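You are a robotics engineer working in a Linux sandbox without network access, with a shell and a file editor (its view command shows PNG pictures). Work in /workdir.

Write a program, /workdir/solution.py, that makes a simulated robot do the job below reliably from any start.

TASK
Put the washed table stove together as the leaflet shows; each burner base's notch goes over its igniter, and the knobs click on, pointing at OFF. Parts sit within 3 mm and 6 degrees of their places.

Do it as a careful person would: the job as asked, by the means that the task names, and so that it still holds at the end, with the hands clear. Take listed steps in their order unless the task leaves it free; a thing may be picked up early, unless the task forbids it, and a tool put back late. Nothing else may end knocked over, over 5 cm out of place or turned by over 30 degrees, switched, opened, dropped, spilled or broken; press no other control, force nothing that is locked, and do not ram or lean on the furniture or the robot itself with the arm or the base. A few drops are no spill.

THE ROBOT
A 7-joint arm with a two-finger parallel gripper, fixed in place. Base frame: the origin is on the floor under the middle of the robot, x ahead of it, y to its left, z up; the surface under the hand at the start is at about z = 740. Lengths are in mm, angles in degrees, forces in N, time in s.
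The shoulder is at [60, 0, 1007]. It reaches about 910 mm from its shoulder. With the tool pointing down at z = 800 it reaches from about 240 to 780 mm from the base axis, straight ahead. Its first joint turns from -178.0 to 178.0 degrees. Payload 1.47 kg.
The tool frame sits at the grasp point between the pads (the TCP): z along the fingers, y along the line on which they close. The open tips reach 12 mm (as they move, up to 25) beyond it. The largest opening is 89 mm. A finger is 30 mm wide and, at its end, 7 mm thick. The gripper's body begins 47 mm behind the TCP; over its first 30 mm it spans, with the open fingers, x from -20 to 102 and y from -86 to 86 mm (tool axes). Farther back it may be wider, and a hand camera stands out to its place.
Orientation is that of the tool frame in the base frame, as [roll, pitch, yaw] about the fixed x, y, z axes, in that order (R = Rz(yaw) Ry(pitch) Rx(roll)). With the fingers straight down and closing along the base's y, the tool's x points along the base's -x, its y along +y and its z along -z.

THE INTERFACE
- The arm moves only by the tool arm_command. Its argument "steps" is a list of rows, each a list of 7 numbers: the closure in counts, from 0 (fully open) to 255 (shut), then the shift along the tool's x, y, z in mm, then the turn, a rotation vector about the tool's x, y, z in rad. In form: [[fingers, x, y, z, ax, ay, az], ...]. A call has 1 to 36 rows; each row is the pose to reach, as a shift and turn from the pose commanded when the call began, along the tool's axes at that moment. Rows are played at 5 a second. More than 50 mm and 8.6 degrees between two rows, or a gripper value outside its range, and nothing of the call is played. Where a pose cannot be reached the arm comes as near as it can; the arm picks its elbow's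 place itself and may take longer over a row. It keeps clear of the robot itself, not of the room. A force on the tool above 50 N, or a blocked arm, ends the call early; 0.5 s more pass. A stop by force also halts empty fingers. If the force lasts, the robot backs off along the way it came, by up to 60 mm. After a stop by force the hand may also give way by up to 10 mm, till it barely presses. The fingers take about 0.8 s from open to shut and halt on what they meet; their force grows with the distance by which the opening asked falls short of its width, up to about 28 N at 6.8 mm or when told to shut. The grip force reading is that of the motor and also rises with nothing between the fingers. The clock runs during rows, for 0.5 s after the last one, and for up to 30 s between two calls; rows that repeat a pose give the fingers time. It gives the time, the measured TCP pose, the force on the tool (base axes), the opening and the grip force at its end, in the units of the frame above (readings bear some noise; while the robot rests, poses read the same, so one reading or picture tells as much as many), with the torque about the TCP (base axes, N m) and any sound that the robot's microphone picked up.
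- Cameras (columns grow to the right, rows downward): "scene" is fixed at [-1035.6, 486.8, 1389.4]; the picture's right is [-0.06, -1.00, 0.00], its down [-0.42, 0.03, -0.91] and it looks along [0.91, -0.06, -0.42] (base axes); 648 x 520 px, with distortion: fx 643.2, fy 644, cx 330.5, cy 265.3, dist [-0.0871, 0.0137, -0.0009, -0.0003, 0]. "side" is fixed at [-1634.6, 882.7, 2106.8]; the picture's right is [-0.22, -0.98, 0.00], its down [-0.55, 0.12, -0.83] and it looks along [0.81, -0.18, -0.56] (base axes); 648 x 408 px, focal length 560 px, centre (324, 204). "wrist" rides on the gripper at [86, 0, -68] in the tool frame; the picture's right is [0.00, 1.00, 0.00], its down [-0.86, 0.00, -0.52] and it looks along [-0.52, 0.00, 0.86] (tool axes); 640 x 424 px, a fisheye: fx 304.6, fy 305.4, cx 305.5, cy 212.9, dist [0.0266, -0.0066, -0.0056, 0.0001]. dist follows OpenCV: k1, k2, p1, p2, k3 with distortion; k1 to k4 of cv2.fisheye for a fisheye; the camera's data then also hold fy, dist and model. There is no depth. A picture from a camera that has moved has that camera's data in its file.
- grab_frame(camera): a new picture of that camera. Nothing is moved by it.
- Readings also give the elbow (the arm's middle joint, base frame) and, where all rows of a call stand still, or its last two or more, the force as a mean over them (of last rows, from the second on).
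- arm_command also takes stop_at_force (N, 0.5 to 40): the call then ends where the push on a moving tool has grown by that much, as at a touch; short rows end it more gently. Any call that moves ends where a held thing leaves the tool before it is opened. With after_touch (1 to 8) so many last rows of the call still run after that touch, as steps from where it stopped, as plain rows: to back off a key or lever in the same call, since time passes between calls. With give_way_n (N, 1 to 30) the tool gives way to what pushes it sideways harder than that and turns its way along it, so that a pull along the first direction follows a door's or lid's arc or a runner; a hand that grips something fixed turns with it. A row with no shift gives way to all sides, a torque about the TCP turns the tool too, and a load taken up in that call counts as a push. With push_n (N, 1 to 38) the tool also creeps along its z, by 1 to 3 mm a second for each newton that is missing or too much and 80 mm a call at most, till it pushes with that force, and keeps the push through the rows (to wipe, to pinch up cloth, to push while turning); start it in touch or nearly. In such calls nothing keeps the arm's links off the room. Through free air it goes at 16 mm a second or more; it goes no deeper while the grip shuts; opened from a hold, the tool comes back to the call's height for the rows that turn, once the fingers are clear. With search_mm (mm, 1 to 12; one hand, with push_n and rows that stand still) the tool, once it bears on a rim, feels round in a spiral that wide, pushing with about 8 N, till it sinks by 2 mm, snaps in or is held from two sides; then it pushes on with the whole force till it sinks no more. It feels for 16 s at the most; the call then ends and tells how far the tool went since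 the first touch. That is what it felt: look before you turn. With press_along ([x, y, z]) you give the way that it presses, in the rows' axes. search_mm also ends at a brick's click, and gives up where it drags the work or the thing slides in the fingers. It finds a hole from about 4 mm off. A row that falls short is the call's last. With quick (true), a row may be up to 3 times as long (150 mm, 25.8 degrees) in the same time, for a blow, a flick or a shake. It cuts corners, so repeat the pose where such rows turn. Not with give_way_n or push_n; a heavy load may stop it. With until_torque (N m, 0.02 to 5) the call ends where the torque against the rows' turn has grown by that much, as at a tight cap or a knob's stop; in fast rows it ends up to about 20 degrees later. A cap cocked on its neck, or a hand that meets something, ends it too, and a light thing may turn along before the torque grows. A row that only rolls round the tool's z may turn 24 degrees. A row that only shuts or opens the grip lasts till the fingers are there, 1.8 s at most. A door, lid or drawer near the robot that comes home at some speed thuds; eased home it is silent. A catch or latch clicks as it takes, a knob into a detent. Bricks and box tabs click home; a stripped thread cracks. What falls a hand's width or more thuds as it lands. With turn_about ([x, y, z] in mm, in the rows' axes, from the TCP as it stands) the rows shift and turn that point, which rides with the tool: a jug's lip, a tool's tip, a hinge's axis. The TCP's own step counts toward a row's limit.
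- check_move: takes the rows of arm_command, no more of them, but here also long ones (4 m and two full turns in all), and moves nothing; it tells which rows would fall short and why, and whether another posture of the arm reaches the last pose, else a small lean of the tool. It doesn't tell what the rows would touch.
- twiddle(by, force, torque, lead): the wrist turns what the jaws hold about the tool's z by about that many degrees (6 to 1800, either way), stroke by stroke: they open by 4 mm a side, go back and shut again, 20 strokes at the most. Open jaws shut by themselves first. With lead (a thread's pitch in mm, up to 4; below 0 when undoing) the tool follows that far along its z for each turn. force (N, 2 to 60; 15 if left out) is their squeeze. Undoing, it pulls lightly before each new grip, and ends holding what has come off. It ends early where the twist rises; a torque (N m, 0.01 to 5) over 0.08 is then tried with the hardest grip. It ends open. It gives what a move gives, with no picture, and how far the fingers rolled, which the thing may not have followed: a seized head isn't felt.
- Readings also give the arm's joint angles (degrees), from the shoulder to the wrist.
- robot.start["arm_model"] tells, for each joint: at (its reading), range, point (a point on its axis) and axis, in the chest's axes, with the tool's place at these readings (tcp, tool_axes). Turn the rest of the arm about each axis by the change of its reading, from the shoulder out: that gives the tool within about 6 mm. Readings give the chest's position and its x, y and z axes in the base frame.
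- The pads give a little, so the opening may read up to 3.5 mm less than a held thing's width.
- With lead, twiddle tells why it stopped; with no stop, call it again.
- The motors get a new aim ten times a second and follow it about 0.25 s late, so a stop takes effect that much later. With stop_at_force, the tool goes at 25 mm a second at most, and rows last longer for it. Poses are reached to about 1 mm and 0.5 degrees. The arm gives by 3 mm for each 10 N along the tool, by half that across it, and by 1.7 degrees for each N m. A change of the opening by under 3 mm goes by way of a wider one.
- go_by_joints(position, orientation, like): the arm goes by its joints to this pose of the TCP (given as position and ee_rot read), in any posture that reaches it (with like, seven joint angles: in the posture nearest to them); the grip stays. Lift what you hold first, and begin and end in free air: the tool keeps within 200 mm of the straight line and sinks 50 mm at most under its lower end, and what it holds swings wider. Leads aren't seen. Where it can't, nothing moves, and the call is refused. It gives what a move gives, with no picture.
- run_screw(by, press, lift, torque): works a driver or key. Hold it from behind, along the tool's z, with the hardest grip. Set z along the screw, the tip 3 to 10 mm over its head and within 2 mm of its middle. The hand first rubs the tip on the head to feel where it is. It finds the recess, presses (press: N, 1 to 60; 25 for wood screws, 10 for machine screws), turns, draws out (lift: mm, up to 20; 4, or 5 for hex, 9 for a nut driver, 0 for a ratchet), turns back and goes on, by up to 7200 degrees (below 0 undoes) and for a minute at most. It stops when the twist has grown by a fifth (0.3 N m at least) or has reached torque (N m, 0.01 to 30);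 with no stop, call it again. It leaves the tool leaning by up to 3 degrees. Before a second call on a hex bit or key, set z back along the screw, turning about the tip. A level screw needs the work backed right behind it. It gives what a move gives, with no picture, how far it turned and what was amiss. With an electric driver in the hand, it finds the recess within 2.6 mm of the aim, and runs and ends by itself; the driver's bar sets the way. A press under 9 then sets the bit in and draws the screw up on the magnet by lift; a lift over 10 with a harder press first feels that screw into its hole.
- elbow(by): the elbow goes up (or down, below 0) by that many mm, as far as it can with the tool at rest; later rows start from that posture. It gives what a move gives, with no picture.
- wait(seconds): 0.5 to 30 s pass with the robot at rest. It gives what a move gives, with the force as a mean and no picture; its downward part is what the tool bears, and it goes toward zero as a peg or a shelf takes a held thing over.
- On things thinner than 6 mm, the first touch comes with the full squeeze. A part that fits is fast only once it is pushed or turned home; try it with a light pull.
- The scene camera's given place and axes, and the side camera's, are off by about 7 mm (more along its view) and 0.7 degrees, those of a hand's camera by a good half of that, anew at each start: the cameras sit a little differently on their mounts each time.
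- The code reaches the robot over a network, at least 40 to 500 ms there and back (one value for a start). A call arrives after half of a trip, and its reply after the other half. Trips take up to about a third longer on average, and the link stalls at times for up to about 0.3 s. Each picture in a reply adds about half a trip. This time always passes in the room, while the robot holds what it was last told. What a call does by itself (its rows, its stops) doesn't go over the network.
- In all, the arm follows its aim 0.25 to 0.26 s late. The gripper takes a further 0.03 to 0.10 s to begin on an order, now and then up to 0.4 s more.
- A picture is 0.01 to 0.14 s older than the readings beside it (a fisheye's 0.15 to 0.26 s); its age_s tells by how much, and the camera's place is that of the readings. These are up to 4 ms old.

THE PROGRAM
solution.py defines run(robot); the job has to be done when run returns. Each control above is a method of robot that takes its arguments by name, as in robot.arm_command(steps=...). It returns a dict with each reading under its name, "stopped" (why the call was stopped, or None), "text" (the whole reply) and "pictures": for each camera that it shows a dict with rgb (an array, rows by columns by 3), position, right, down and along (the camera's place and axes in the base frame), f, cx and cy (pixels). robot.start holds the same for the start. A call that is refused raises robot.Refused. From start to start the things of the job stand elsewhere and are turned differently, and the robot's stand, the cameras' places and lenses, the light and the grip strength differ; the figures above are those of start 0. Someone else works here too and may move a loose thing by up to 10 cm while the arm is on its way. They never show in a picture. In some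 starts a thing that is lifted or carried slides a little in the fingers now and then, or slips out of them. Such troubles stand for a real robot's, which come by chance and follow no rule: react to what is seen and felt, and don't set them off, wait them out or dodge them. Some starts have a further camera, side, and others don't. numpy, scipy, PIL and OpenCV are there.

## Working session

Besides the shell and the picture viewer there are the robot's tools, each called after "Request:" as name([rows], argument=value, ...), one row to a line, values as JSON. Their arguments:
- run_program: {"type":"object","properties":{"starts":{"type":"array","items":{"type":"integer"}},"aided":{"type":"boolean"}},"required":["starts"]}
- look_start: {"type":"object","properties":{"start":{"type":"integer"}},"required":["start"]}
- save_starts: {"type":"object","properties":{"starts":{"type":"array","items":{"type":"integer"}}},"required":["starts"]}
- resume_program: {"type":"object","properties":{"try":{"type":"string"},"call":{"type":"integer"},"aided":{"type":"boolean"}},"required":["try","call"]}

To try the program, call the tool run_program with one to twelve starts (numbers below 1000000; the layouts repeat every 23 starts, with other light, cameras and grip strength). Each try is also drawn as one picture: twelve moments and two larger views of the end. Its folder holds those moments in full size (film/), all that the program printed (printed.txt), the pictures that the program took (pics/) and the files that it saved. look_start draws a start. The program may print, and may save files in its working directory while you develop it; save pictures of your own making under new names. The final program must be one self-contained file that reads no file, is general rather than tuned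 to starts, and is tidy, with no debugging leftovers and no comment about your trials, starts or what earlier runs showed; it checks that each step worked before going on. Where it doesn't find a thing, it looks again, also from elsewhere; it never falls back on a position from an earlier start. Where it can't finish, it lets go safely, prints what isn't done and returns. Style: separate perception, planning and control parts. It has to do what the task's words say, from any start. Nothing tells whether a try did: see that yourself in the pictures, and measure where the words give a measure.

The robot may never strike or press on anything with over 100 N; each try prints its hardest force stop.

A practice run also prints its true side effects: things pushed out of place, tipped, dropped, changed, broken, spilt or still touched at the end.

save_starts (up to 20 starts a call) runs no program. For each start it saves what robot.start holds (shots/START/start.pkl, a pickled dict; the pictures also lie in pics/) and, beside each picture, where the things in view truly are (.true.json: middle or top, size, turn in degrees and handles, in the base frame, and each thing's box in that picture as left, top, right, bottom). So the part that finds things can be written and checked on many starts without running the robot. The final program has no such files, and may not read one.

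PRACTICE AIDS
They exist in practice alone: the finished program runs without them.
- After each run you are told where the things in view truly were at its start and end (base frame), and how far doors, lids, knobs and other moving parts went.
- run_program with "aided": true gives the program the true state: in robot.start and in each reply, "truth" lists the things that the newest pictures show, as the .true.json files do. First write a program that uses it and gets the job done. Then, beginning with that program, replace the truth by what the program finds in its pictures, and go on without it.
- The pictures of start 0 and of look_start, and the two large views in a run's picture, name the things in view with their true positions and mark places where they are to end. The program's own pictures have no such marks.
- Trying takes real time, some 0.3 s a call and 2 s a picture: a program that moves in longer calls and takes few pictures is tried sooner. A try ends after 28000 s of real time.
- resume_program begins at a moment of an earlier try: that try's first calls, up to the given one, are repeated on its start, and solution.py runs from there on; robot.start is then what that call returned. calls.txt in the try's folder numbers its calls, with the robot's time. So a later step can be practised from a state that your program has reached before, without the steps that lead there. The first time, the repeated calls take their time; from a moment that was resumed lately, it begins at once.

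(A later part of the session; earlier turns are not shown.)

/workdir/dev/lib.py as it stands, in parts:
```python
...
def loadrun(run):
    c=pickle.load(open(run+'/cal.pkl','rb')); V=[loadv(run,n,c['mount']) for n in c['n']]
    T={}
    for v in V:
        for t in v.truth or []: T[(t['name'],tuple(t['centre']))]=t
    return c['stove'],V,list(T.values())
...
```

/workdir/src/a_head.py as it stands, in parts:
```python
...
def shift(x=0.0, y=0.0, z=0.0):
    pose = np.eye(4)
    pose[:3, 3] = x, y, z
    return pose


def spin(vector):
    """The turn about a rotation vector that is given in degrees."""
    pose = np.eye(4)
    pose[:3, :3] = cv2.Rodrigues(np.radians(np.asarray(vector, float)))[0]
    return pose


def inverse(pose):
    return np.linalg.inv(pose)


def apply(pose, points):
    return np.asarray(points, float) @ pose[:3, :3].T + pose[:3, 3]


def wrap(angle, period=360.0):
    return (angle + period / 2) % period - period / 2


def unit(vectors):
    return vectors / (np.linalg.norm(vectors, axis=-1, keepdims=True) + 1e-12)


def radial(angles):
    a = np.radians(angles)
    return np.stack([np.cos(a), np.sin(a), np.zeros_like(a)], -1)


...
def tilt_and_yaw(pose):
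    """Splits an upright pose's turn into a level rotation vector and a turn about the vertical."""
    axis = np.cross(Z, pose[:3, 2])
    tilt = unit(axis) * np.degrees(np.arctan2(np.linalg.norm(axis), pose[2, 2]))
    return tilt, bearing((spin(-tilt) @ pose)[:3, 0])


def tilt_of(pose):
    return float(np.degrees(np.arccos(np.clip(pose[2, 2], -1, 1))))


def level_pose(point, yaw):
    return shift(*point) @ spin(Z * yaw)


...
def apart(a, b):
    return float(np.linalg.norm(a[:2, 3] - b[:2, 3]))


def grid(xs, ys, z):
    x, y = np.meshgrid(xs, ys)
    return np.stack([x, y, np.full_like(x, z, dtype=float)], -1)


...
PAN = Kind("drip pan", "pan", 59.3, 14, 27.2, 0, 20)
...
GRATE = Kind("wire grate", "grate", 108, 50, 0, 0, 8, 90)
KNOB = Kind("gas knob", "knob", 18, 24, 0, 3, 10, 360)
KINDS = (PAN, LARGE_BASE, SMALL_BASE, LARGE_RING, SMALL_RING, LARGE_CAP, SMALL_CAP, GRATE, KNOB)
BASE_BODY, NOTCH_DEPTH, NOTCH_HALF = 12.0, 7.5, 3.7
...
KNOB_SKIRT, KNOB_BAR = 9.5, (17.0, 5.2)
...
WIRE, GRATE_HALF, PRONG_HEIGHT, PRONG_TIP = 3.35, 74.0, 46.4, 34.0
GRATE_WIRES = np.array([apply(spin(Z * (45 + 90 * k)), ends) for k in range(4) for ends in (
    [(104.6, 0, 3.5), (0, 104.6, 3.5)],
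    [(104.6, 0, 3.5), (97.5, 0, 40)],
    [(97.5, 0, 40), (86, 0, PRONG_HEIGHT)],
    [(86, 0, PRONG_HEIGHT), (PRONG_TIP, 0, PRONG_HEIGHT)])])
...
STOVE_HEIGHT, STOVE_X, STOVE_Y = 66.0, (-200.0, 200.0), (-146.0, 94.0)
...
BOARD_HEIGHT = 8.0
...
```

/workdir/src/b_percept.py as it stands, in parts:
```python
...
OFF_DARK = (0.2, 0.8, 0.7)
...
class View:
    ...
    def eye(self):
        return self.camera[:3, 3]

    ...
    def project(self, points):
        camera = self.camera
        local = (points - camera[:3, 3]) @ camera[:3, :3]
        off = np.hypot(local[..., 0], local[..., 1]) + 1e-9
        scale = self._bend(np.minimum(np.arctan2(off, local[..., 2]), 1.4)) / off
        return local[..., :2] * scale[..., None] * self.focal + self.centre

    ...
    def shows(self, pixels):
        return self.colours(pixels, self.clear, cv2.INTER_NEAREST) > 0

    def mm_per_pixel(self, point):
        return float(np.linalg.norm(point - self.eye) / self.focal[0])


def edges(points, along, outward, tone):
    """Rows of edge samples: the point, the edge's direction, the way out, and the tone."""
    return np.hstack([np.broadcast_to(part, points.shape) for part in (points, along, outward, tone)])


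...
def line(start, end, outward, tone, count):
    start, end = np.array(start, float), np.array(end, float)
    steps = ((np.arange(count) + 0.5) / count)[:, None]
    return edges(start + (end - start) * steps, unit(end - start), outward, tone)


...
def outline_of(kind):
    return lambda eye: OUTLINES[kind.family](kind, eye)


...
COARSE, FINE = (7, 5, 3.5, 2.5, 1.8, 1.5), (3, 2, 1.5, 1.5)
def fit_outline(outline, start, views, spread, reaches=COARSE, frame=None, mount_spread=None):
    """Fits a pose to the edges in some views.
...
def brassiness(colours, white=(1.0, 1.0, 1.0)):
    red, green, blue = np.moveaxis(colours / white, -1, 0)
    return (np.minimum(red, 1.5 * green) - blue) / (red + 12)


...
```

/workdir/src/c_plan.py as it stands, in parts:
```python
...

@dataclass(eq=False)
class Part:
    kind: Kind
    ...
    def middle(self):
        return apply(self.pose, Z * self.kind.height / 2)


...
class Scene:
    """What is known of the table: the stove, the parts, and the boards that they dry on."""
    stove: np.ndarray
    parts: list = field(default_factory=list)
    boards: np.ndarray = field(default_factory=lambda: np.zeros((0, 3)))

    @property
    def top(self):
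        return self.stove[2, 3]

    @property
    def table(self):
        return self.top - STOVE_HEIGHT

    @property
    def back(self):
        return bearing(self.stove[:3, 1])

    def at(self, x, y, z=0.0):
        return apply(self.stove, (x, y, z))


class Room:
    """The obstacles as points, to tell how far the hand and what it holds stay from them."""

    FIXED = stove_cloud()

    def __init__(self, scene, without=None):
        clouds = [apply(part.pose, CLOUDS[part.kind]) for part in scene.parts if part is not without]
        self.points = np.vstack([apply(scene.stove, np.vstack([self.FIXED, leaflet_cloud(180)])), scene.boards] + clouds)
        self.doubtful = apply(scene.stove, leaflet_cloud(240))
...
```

View /workdir/pics/m.png

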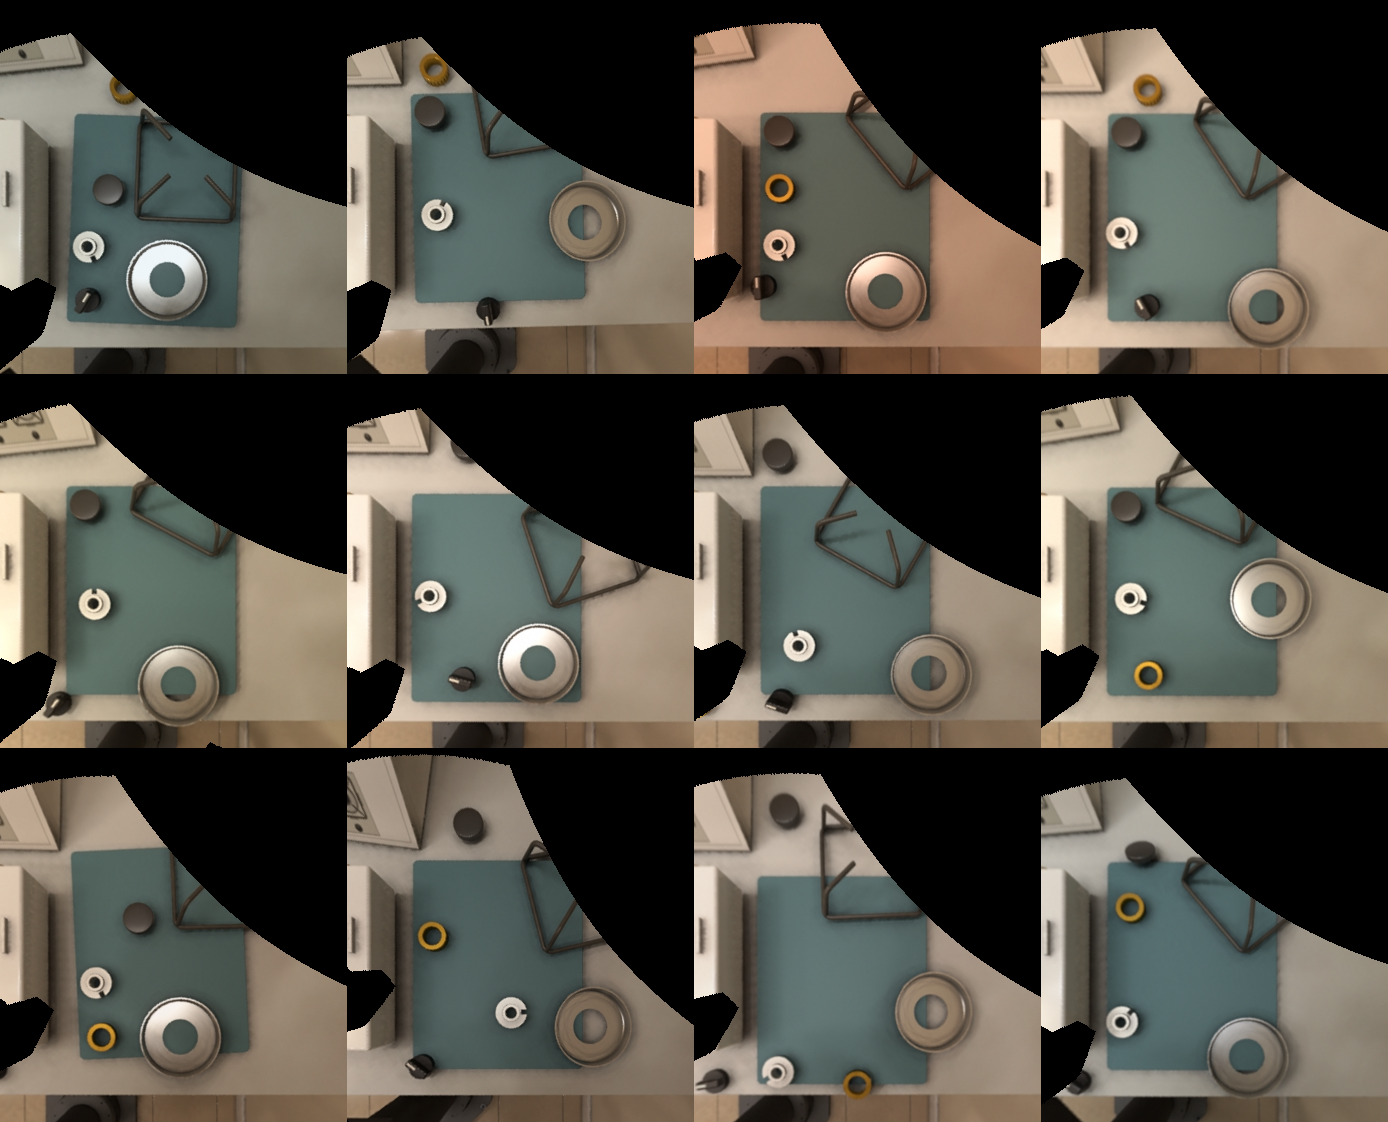

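```bash
cd /workdir/src; python3 - <<'E'
s=open('c_plan.py').read()
i=s.index('@dataclass(eq=False)\nclass Part'); j=s.index('class Room:')
blk=s[i:j]; s=s[:i]+s[j:]; open('c_plan.py','w').write(s)
blk=blk.replace("    parts: list","    white: np.ndarray = field(default_factory=lambda: np.ones(3))\n    parts: list")
open('a_head.py','a').write('\n'+blk.rstrip()+'\n\n')
E
cat >> b_percept.py <<'E'

def white_balance(stove, views):
    """The tint of the light, from the stove's white top where that is not overexposed."""
    points = apply(stove, grid(np.linspace(-190, 190, 40), np.linspace(-215, 90, 32), 0))
    colours = np.vstack([view.colours(pixels)[view.shows(pixels)] for view in views for pixels in [view.project(points)]])
    colours = colours[(colours.max(1) < max(240, np.percentile(colours.max(1), 10))) & (colours.max(1) > 90)]
    return np.median(colours / colours[:, :1], axis=0)


# ======================================================================================
# Perception: finding the loose parts
# ======================================================================================


def is_teal(colours, white):
    red, green, _ = np.moveaxis(colours / white, -1, 0)
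    return green > 1.2 * red + 2


def board_points(scene, views, middle):
    """Points of the drying boards round a place."""
    steps = np.arange(-90, 91, 3.0)
    points = grid(middle[0] + steps, middle[1] + steps, scene.table + BOARD_HEIGHT)
    teal = np.zeros(points.shape[:2], np.uint8)
    for view in views:
        pixels = view.project(points)
        teal |= is_teal(view.colours(pixels), scene.white) & view.shows(pixels)
    return points[cv2.morphologyEx(teal, cv2.MORPH_OPEN, np.ones((2, 2), np.uint8)) > 0]


class Chart:
    """A view redrawn as a map of the level plane at the height z, and the edges' directions in it."""

    STEP = 1.25

    def __init__(self, view, middle, half, z):
        steps = np.arange(-half, half + 0.1, self.STEP)
        self.points = grid(middle[0] + steps, middle[1] + steps, z)
        pixels = view.project(self.points)
        self.shown = cv2.erode(view.shows(pixels).astype(np.uint8), np.ones((3, 3), np.uint8)).astype(np.float32)
        self.image = cv2.GaussianBlur(view.colours(pixels), (0, 0), 0.9)
        dx, dy = (cv2.Sobel(self.image, cv2.CV_32F, *order) / 8 for order in ((1, 0), (0, 1)))
        weight = self.shown / ((dx * dx + dy * dy).sum(2) + 30)
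        self.doubled = (dx * dx - dy * dy).sum(2) * weight, 2 * (dx * dy).sum(2) * weight

    @staticmethod
    def _match(image, kernel):
        return cv2.filter2D(image, -1, kernel.astype(np.float32), borderType=cv2.BORDER_CONSTANT)

    def _kernel_axes(self, radius):
        steps = np.arange(-int(radius / self.STEP) - 3, int(radius / self.STEP) + 4) * self.STEP
        return np.meshgrid(steps, steps)

    def circles(self, radius):
        """For each place, how much of a circle round it lies on edges."""
        x, y = self._kernel_axes(radius)
        band, angle = np.exp(-(np.hypot(x, y) - radius) ** 2), 2 * np.arctan2(y, x)
        band /= band.sum()
        score = self._match(self.doubled[0], band * np.cos(angle)) + self._match(self.doubled[1], band * np.sin(angle))
        return score / np.maximum(self._match(self.shown, band), 0.7)

    def dark_lines(self):
        grey = self.image @ np.float32(OFF_DARK)
        closed = cv2.morphologyEx(grey, cv2.MORPH_CLOSE, cv2.getStructuringElement(cv2.MORPH_ELLIPSE, (13, 13)))
        return cv2.GaussianBlur(np.clip((closed - grey) / (0.3 * closed + 10), 0, 1) * self.shown, (0, 0), 1.0)

    def wires(self, lines, segments):
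        """For each place, how much of these segments round it lies on dark lines."""
        x, _ = self._kernel_axes(GRATE.radius)
        kernel = np.zeros(x.shape, np.float32)
        for ends in segments[:, :, :2] / self.STEP + len(x) // 2:
            cv2.line(kernel, *(tuple(int(round(c)) for c in end) for end in ends), 1.0)
        return self._match(lines, kernel / kernel.sum())

    def peaks(self, score, least, most):
        rows, columns = np.nonzero((score >= cv2.dilate(score, np.ones((17, 17), np.uint8))) & (score > least))
        order = np.argsort(-score[rows, columns])[:most]
        return list(zip(rows[order], columns[order]))


def top_colours(view, pose, radii, z):
    """The colours on circles of a part's top, as far as they are in sight."""
    pixels = view.project(apply(pose, np.multiply.outer(radii, radial(np.arange(0, 360, 15.0))) + z * Z))
    colours = view.colours(pixels)[view.shows(pixels)]
    return colours if len(colours) else np.zeros((1, 3))


def turned_to_notch(kind, view, pose):
    angles = np.arange(0, 360, 3.0)
    radii = kind.radius - np.array([2.0, 3.5, 5.0])
    pixels = view.project(apply(pose, np.multiply.outer(radii, radial(angles)) + BASE_BODY * Z))
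    red = np.log(view.colours(pixels)[..., 0].mean(0) + 20)
    half = int(np.degrees(NOTCH_HALF / kind.radius) / 3)
    within = np.mean([np.roll(red, k) for k in range(-half, half + 1)], axis=0)
    beside = np.minimum(np.roll(red, half + 4), np.roll(red, -half - 4))
    return pose @ spin(Z * angles[np.argmax((beside - within) * view.shows(pixels).all(0))])


def turned_to_pointer(view, pose):
    """The knob turned and tilted so that its white stripe is where the view shows one."""
    offsets = grid(np.arange(-7, 7.1), np.arange(-7, 7.1), 0).reshape(-1, 3)
    offsets = offsets[np.linalg.norm(offsets, axis=1) <= 7.2]
    yaws = np.arange(0, 360, 7.5)
    marks = grid(np.linspace(2.5, 13.5, 5), (0, -3.8, 3.8), KNOB.height)
    points = np.stack([apply(spin(Z * yaw), marks) for yaw in yaws])[:, None] + offsets[None, :, None, None]
    grey = view.colours(view.project(apply(pose, points)).reshape(len(yaws), -1, 2)).mean(-1).reshape(points.shape[:-1])
    contrast = (grey[:, :, 0] - grey[:, :, 1:].max(2)).mean(-1) * (1 - 0.01 * np.linalg.norm(offsets, axis=1))
    turn, offset = np.unravel_index(contrast.argmax(), contrast.shape)
    tilt = np.degrees(np.cross(Z, offsets[offset]) / (KNOB.height - 6))
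    return pose @ shift(z=6) @ spin(tilt) @ shift(z=-6) @ spin(Z * yaws[turn])


def looks_right(kind, view, pose, white):
    """Whether the colours at this pose are those of such a part."""
    if kind is GRATE:
        return True
    around = np.percentile(top_colours(view, pose, (kind.radius + 8, kind.radius + 16), 0).mean(1), 80)
    if kind is KNOB:
        skirt = np.median(top_colours(view, pose, (11, 15), KNOB_SKIRT).mean(1))
        stripe = view.colours(view.project(apply(pose, grid((4, 8, 12), (0,), kind.height)))).mean()
        return skirt < 1.1 * around and stripe > 1.4 * skirt + 15
    radii, z = {"pan": ((34, 42, 48), 1.5), "base": ((kind.bore + 7, kind.radius - 3), BASE_BODY),
                "ring": ((kind.bore + 2.5, kind.radius - 2.5), kind.height),
                "cap": ((3, 0.4 * kind.radius, 0.75 * kind.radius), kind.height)}[kind.family]
    colours = top_colours(view, pose, radii, z)
    brass, teal = (brassiness(colours, white) > 0.3).mean(), is_teal(colours, white).mean()
    if kind.family == "ring":
        return brass > 0.7
    if kind.family == "cap":
        grey = colours.mean(1)
        return brass < 0.1 and teal < 0.15 and np.median(grey) < 1.35 * around and np.percentile(grey, 20) < 135
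    return brass < 0.3 and teal < 0.25


def loose_spread(kind):
    """How far a part may be from where one view first shows it."""
    tilt = {"pan": 5, "grate": 3, "base": 6}.get(kind.family, 10)
    return 6, 6, 5, tilt, tilt, 8 if kind.period else 0.01


def fit_part(kind, pose, views, spread, reaches=COARSE):
    return fit_outline(outline_of(kind), pose, views, spread, reaches, pose @ shift(z=0.7 * kind.height))


def first_guesses(kinds, view, middle, half, floor):
    """Level poses, standing on the height `floor`, at which the kinds' main edges show."""
    chart = Chart(view, middle, half, floor + 11)
    for kind in kinds:
        if kind is GRATE:
            charts = [Chart(view, middle, half, floor + z) for z in (3, PRONG_HEIGHT)]
            lines = [each.dark_lines() for each in charts]
            yaws = np.arange(0, 90, 4.5)
            scores = np.array([sum(share * each.wires(dark, apply(spin(Z * yaw), GRATE_WIRES[first::4]))
                                   for share, each, dark, first in zip((0.6, 0.4), charts, lines, (0, 3))) for yaw in yaws])
            for peak in chart.peaks(scores.max(0), 0.33, 3):
                yield kind, level_pose((*chart.points[peak][:2], floor), yaws[scores[:, peak[0], peak[1]].argmax()])
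            continue
        score = chart.circles(kind.radius - (kind is PAN))
        if kind.family == "ring":
            score = (score + chart.circles(kind.bore)) / 2
        for peak in chart.peaks(score, 0.36, 8):
            yield kind, shift(*chart.points[peak][:2], floor)


def spot_parts(kinds, view, middle, half, floor, white):
    """The parts of these kinds that one view shows within a square of the plane at the height `floor`."""
    parts = []
    for kind, pose in first_guesses(kinds, view, middle, half, floor):
        if kind is KNOB:
            pose = turned_to_pointer(view, pose)
        if not looks_right(kind, view, pose, white):
            continue
        reaches = np.maximum(np.array((4, 3, 2, 1.5, 1, 1)) / view.mm_per_pixel(pose[:3, 3]), 1.5).round(1)
        if kind.family == "base":
            pose = fit_part(kind, pose, [view], loose_spread(kind)[:5] + (0.01,), reaches[:3]).pose
            pose = turned_to_notch(kind, view, pose)
        fit = fit_part(kind, pose, [view], loose_spread(kind), reaches)
        if fit.support > 0.6 and fit.seen > 0.55 and looks_right(kind, view, fit.pose, white):
            sight = unit(view.eye - fit.pose[:3, 3])
            parts.append(Part(kind, fit.pose, fit.support - 0.3 * (1 - fit.seen) - 0.3 * (1 - sight[2])))
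    return parts


def overlap(a, b):
    if (a.kind is GRATE) != (b.kind is GRATE):
        return False
    return apart(a.pose, b.pose) < 0.6 * (a.kind.radius + b.kind.radius)


def distinct(parts):
    """Of candidates that claim the same place, the best."""
    kept = []
    for part in sorted(parts, key=lambda part: -part.support - 0.15 * (part.kind is PAN)):
        if not any(overlap(part, other) for other in kept):
            kept.append(part)
    return kept


def parts_in_view(scene, view, kinds=KINDS):
    """The loose parts that one view shows on the table and the boards."""
    half = min(1.05 * (view.eye[2] - scene.table), 340)
    parts = []
    for part in spot_parts(kinds, view, view.eye, half, scene.table + 5, scene.white):
        x, y, _ = apply(inverse(scene.stove), part.middle)
        on_stove = STOVE_X[0] < x < STOVE_X[1] and STOVE_Y[0] < y < STOVE_Y[1]
        on_leaflet = abs(x) < 190 and y > 205
        if -260 < y and not on_stove and not on_leaflet and abs(part.pose[2, 3] - scene.table - 5) < 25:
            parts.append(part)
    return distinct(parts)

E
cat > ../dev/t3.py <<'E'
from lib import *
for run in sorted(glob.glob('/workdir/runs/00[89]_*'))[int(sys.argv[1])::2]:
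    st,V,T=loadrun(run); sc=Scene(st,white_balance(st,V[:6])); t=time.time()
    per=[parts_in_view(sc,v) for v in V[-5:]]; P=distinct(sum(per,[])); out=[]; used=set()
    for tr in T:
        if tr['name'] not in [k.name for k in KINDS]: continue
        c=[p for p in P if p.kind.name==tr['name'] and np.linalg.norm(p.middle[:2]-tr['centre'][:2])<15]
        if not c: out.append('MISS %s %s'%(tr['name'],apply(inverse(st),tr['centre']).round())); continue
        p=c[0]; used.add(id(p)); d=p.middle-tr['centre']
        dy=wrap(tilt_and_yaw(p.pose)[1]-tr['yaw']+{'base':90,'knob':-90,'grate':0}.get(p.kind.family,0),p.kind.period or 1)
        if np.abs(d).max()>5 or abs(dy)>5 or p.support<.75 or abs(tilt_of(p.pose)-tr['tilt'])>9: out.append('%s s%.2f d%s y%.0f t%.0f/%d'%(p.kind.name,p.support,d.round(),dy,tilt_of(p.pose),tr['tilt']))
    out+=['FALSE %s %.2f %s'%(p.kind.name,p.support,apply(inverse(st),p.middle).round()) for p in P if id(p) not in used]
    print(run[-8:],sc.white,'%.0fs'%(time.time()-t),'; '.join(out))
E
cd ../dev; python3 -c "import lib"; python3 t3.py 0 & python3 t3.py 1; wait
```

```text
8_start0 [1.   0.98 0.91] 20s 
8_start8 [1.   0.78 0.64] 19s drip pan s0.67 d[ 2.  2. -1.] y-0 t1/0; FALSE gas knob 0.58 [381. 145. -48.]
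_start27 [1.   0.91 0.79] 20s small burner cap s0.77 d[ 2. -1. -3.] y0 t12/0
_start34 [1.   0.92 0.83] 20s gas knob s0.78 d[ 4. -5.  3.] y22 t14/15
_start37 [1.   0.89 0.79] 20s wire grate s0.87 d[ 0.  0. -7.] y0 t3/0; wire grate s0.73 d[ 2. -2. -1.] y0 t1/4; FALSE small burner base 0.57 [517.  63. -55.]
_start43 [1.   0.92 0.85] 20s drip pan s0.73 d[ 0.  0. -3.] y0 t1/0; wire grate s0.60 d[ 3. -1. -8.] y1 t3/5
8_start2 [1.   0.94 0.86] 20s wire grate s0.93 d[ 0. -1. -7.] y-0 t2/0
8_start9 [1.   0.88 0.76] 19s wire grate s0.85 d[  3.  -1. -10.] y-0 t1/0; wire grate s0.74 d[ 3. -1. -4.] y0 t1/4
_start30 [1.   0.9  0.81] 19s wire grate s0.73 d[ 1. -1. -2.] y2 t2/5
_start36 [1.   0.92 0.81] 21s wire grate s0.65 d[-1. -3. -3.] y2 t3/4
_start38 [1.   0.92 0.84] 19s gas knob s0.81 d[ 4. -2. -3.] y165 t25/19
_start45 [1.   0.97 0.91] 20s small burner cap s0.80 d[-2. -7.  3.] y0 t18/26
```

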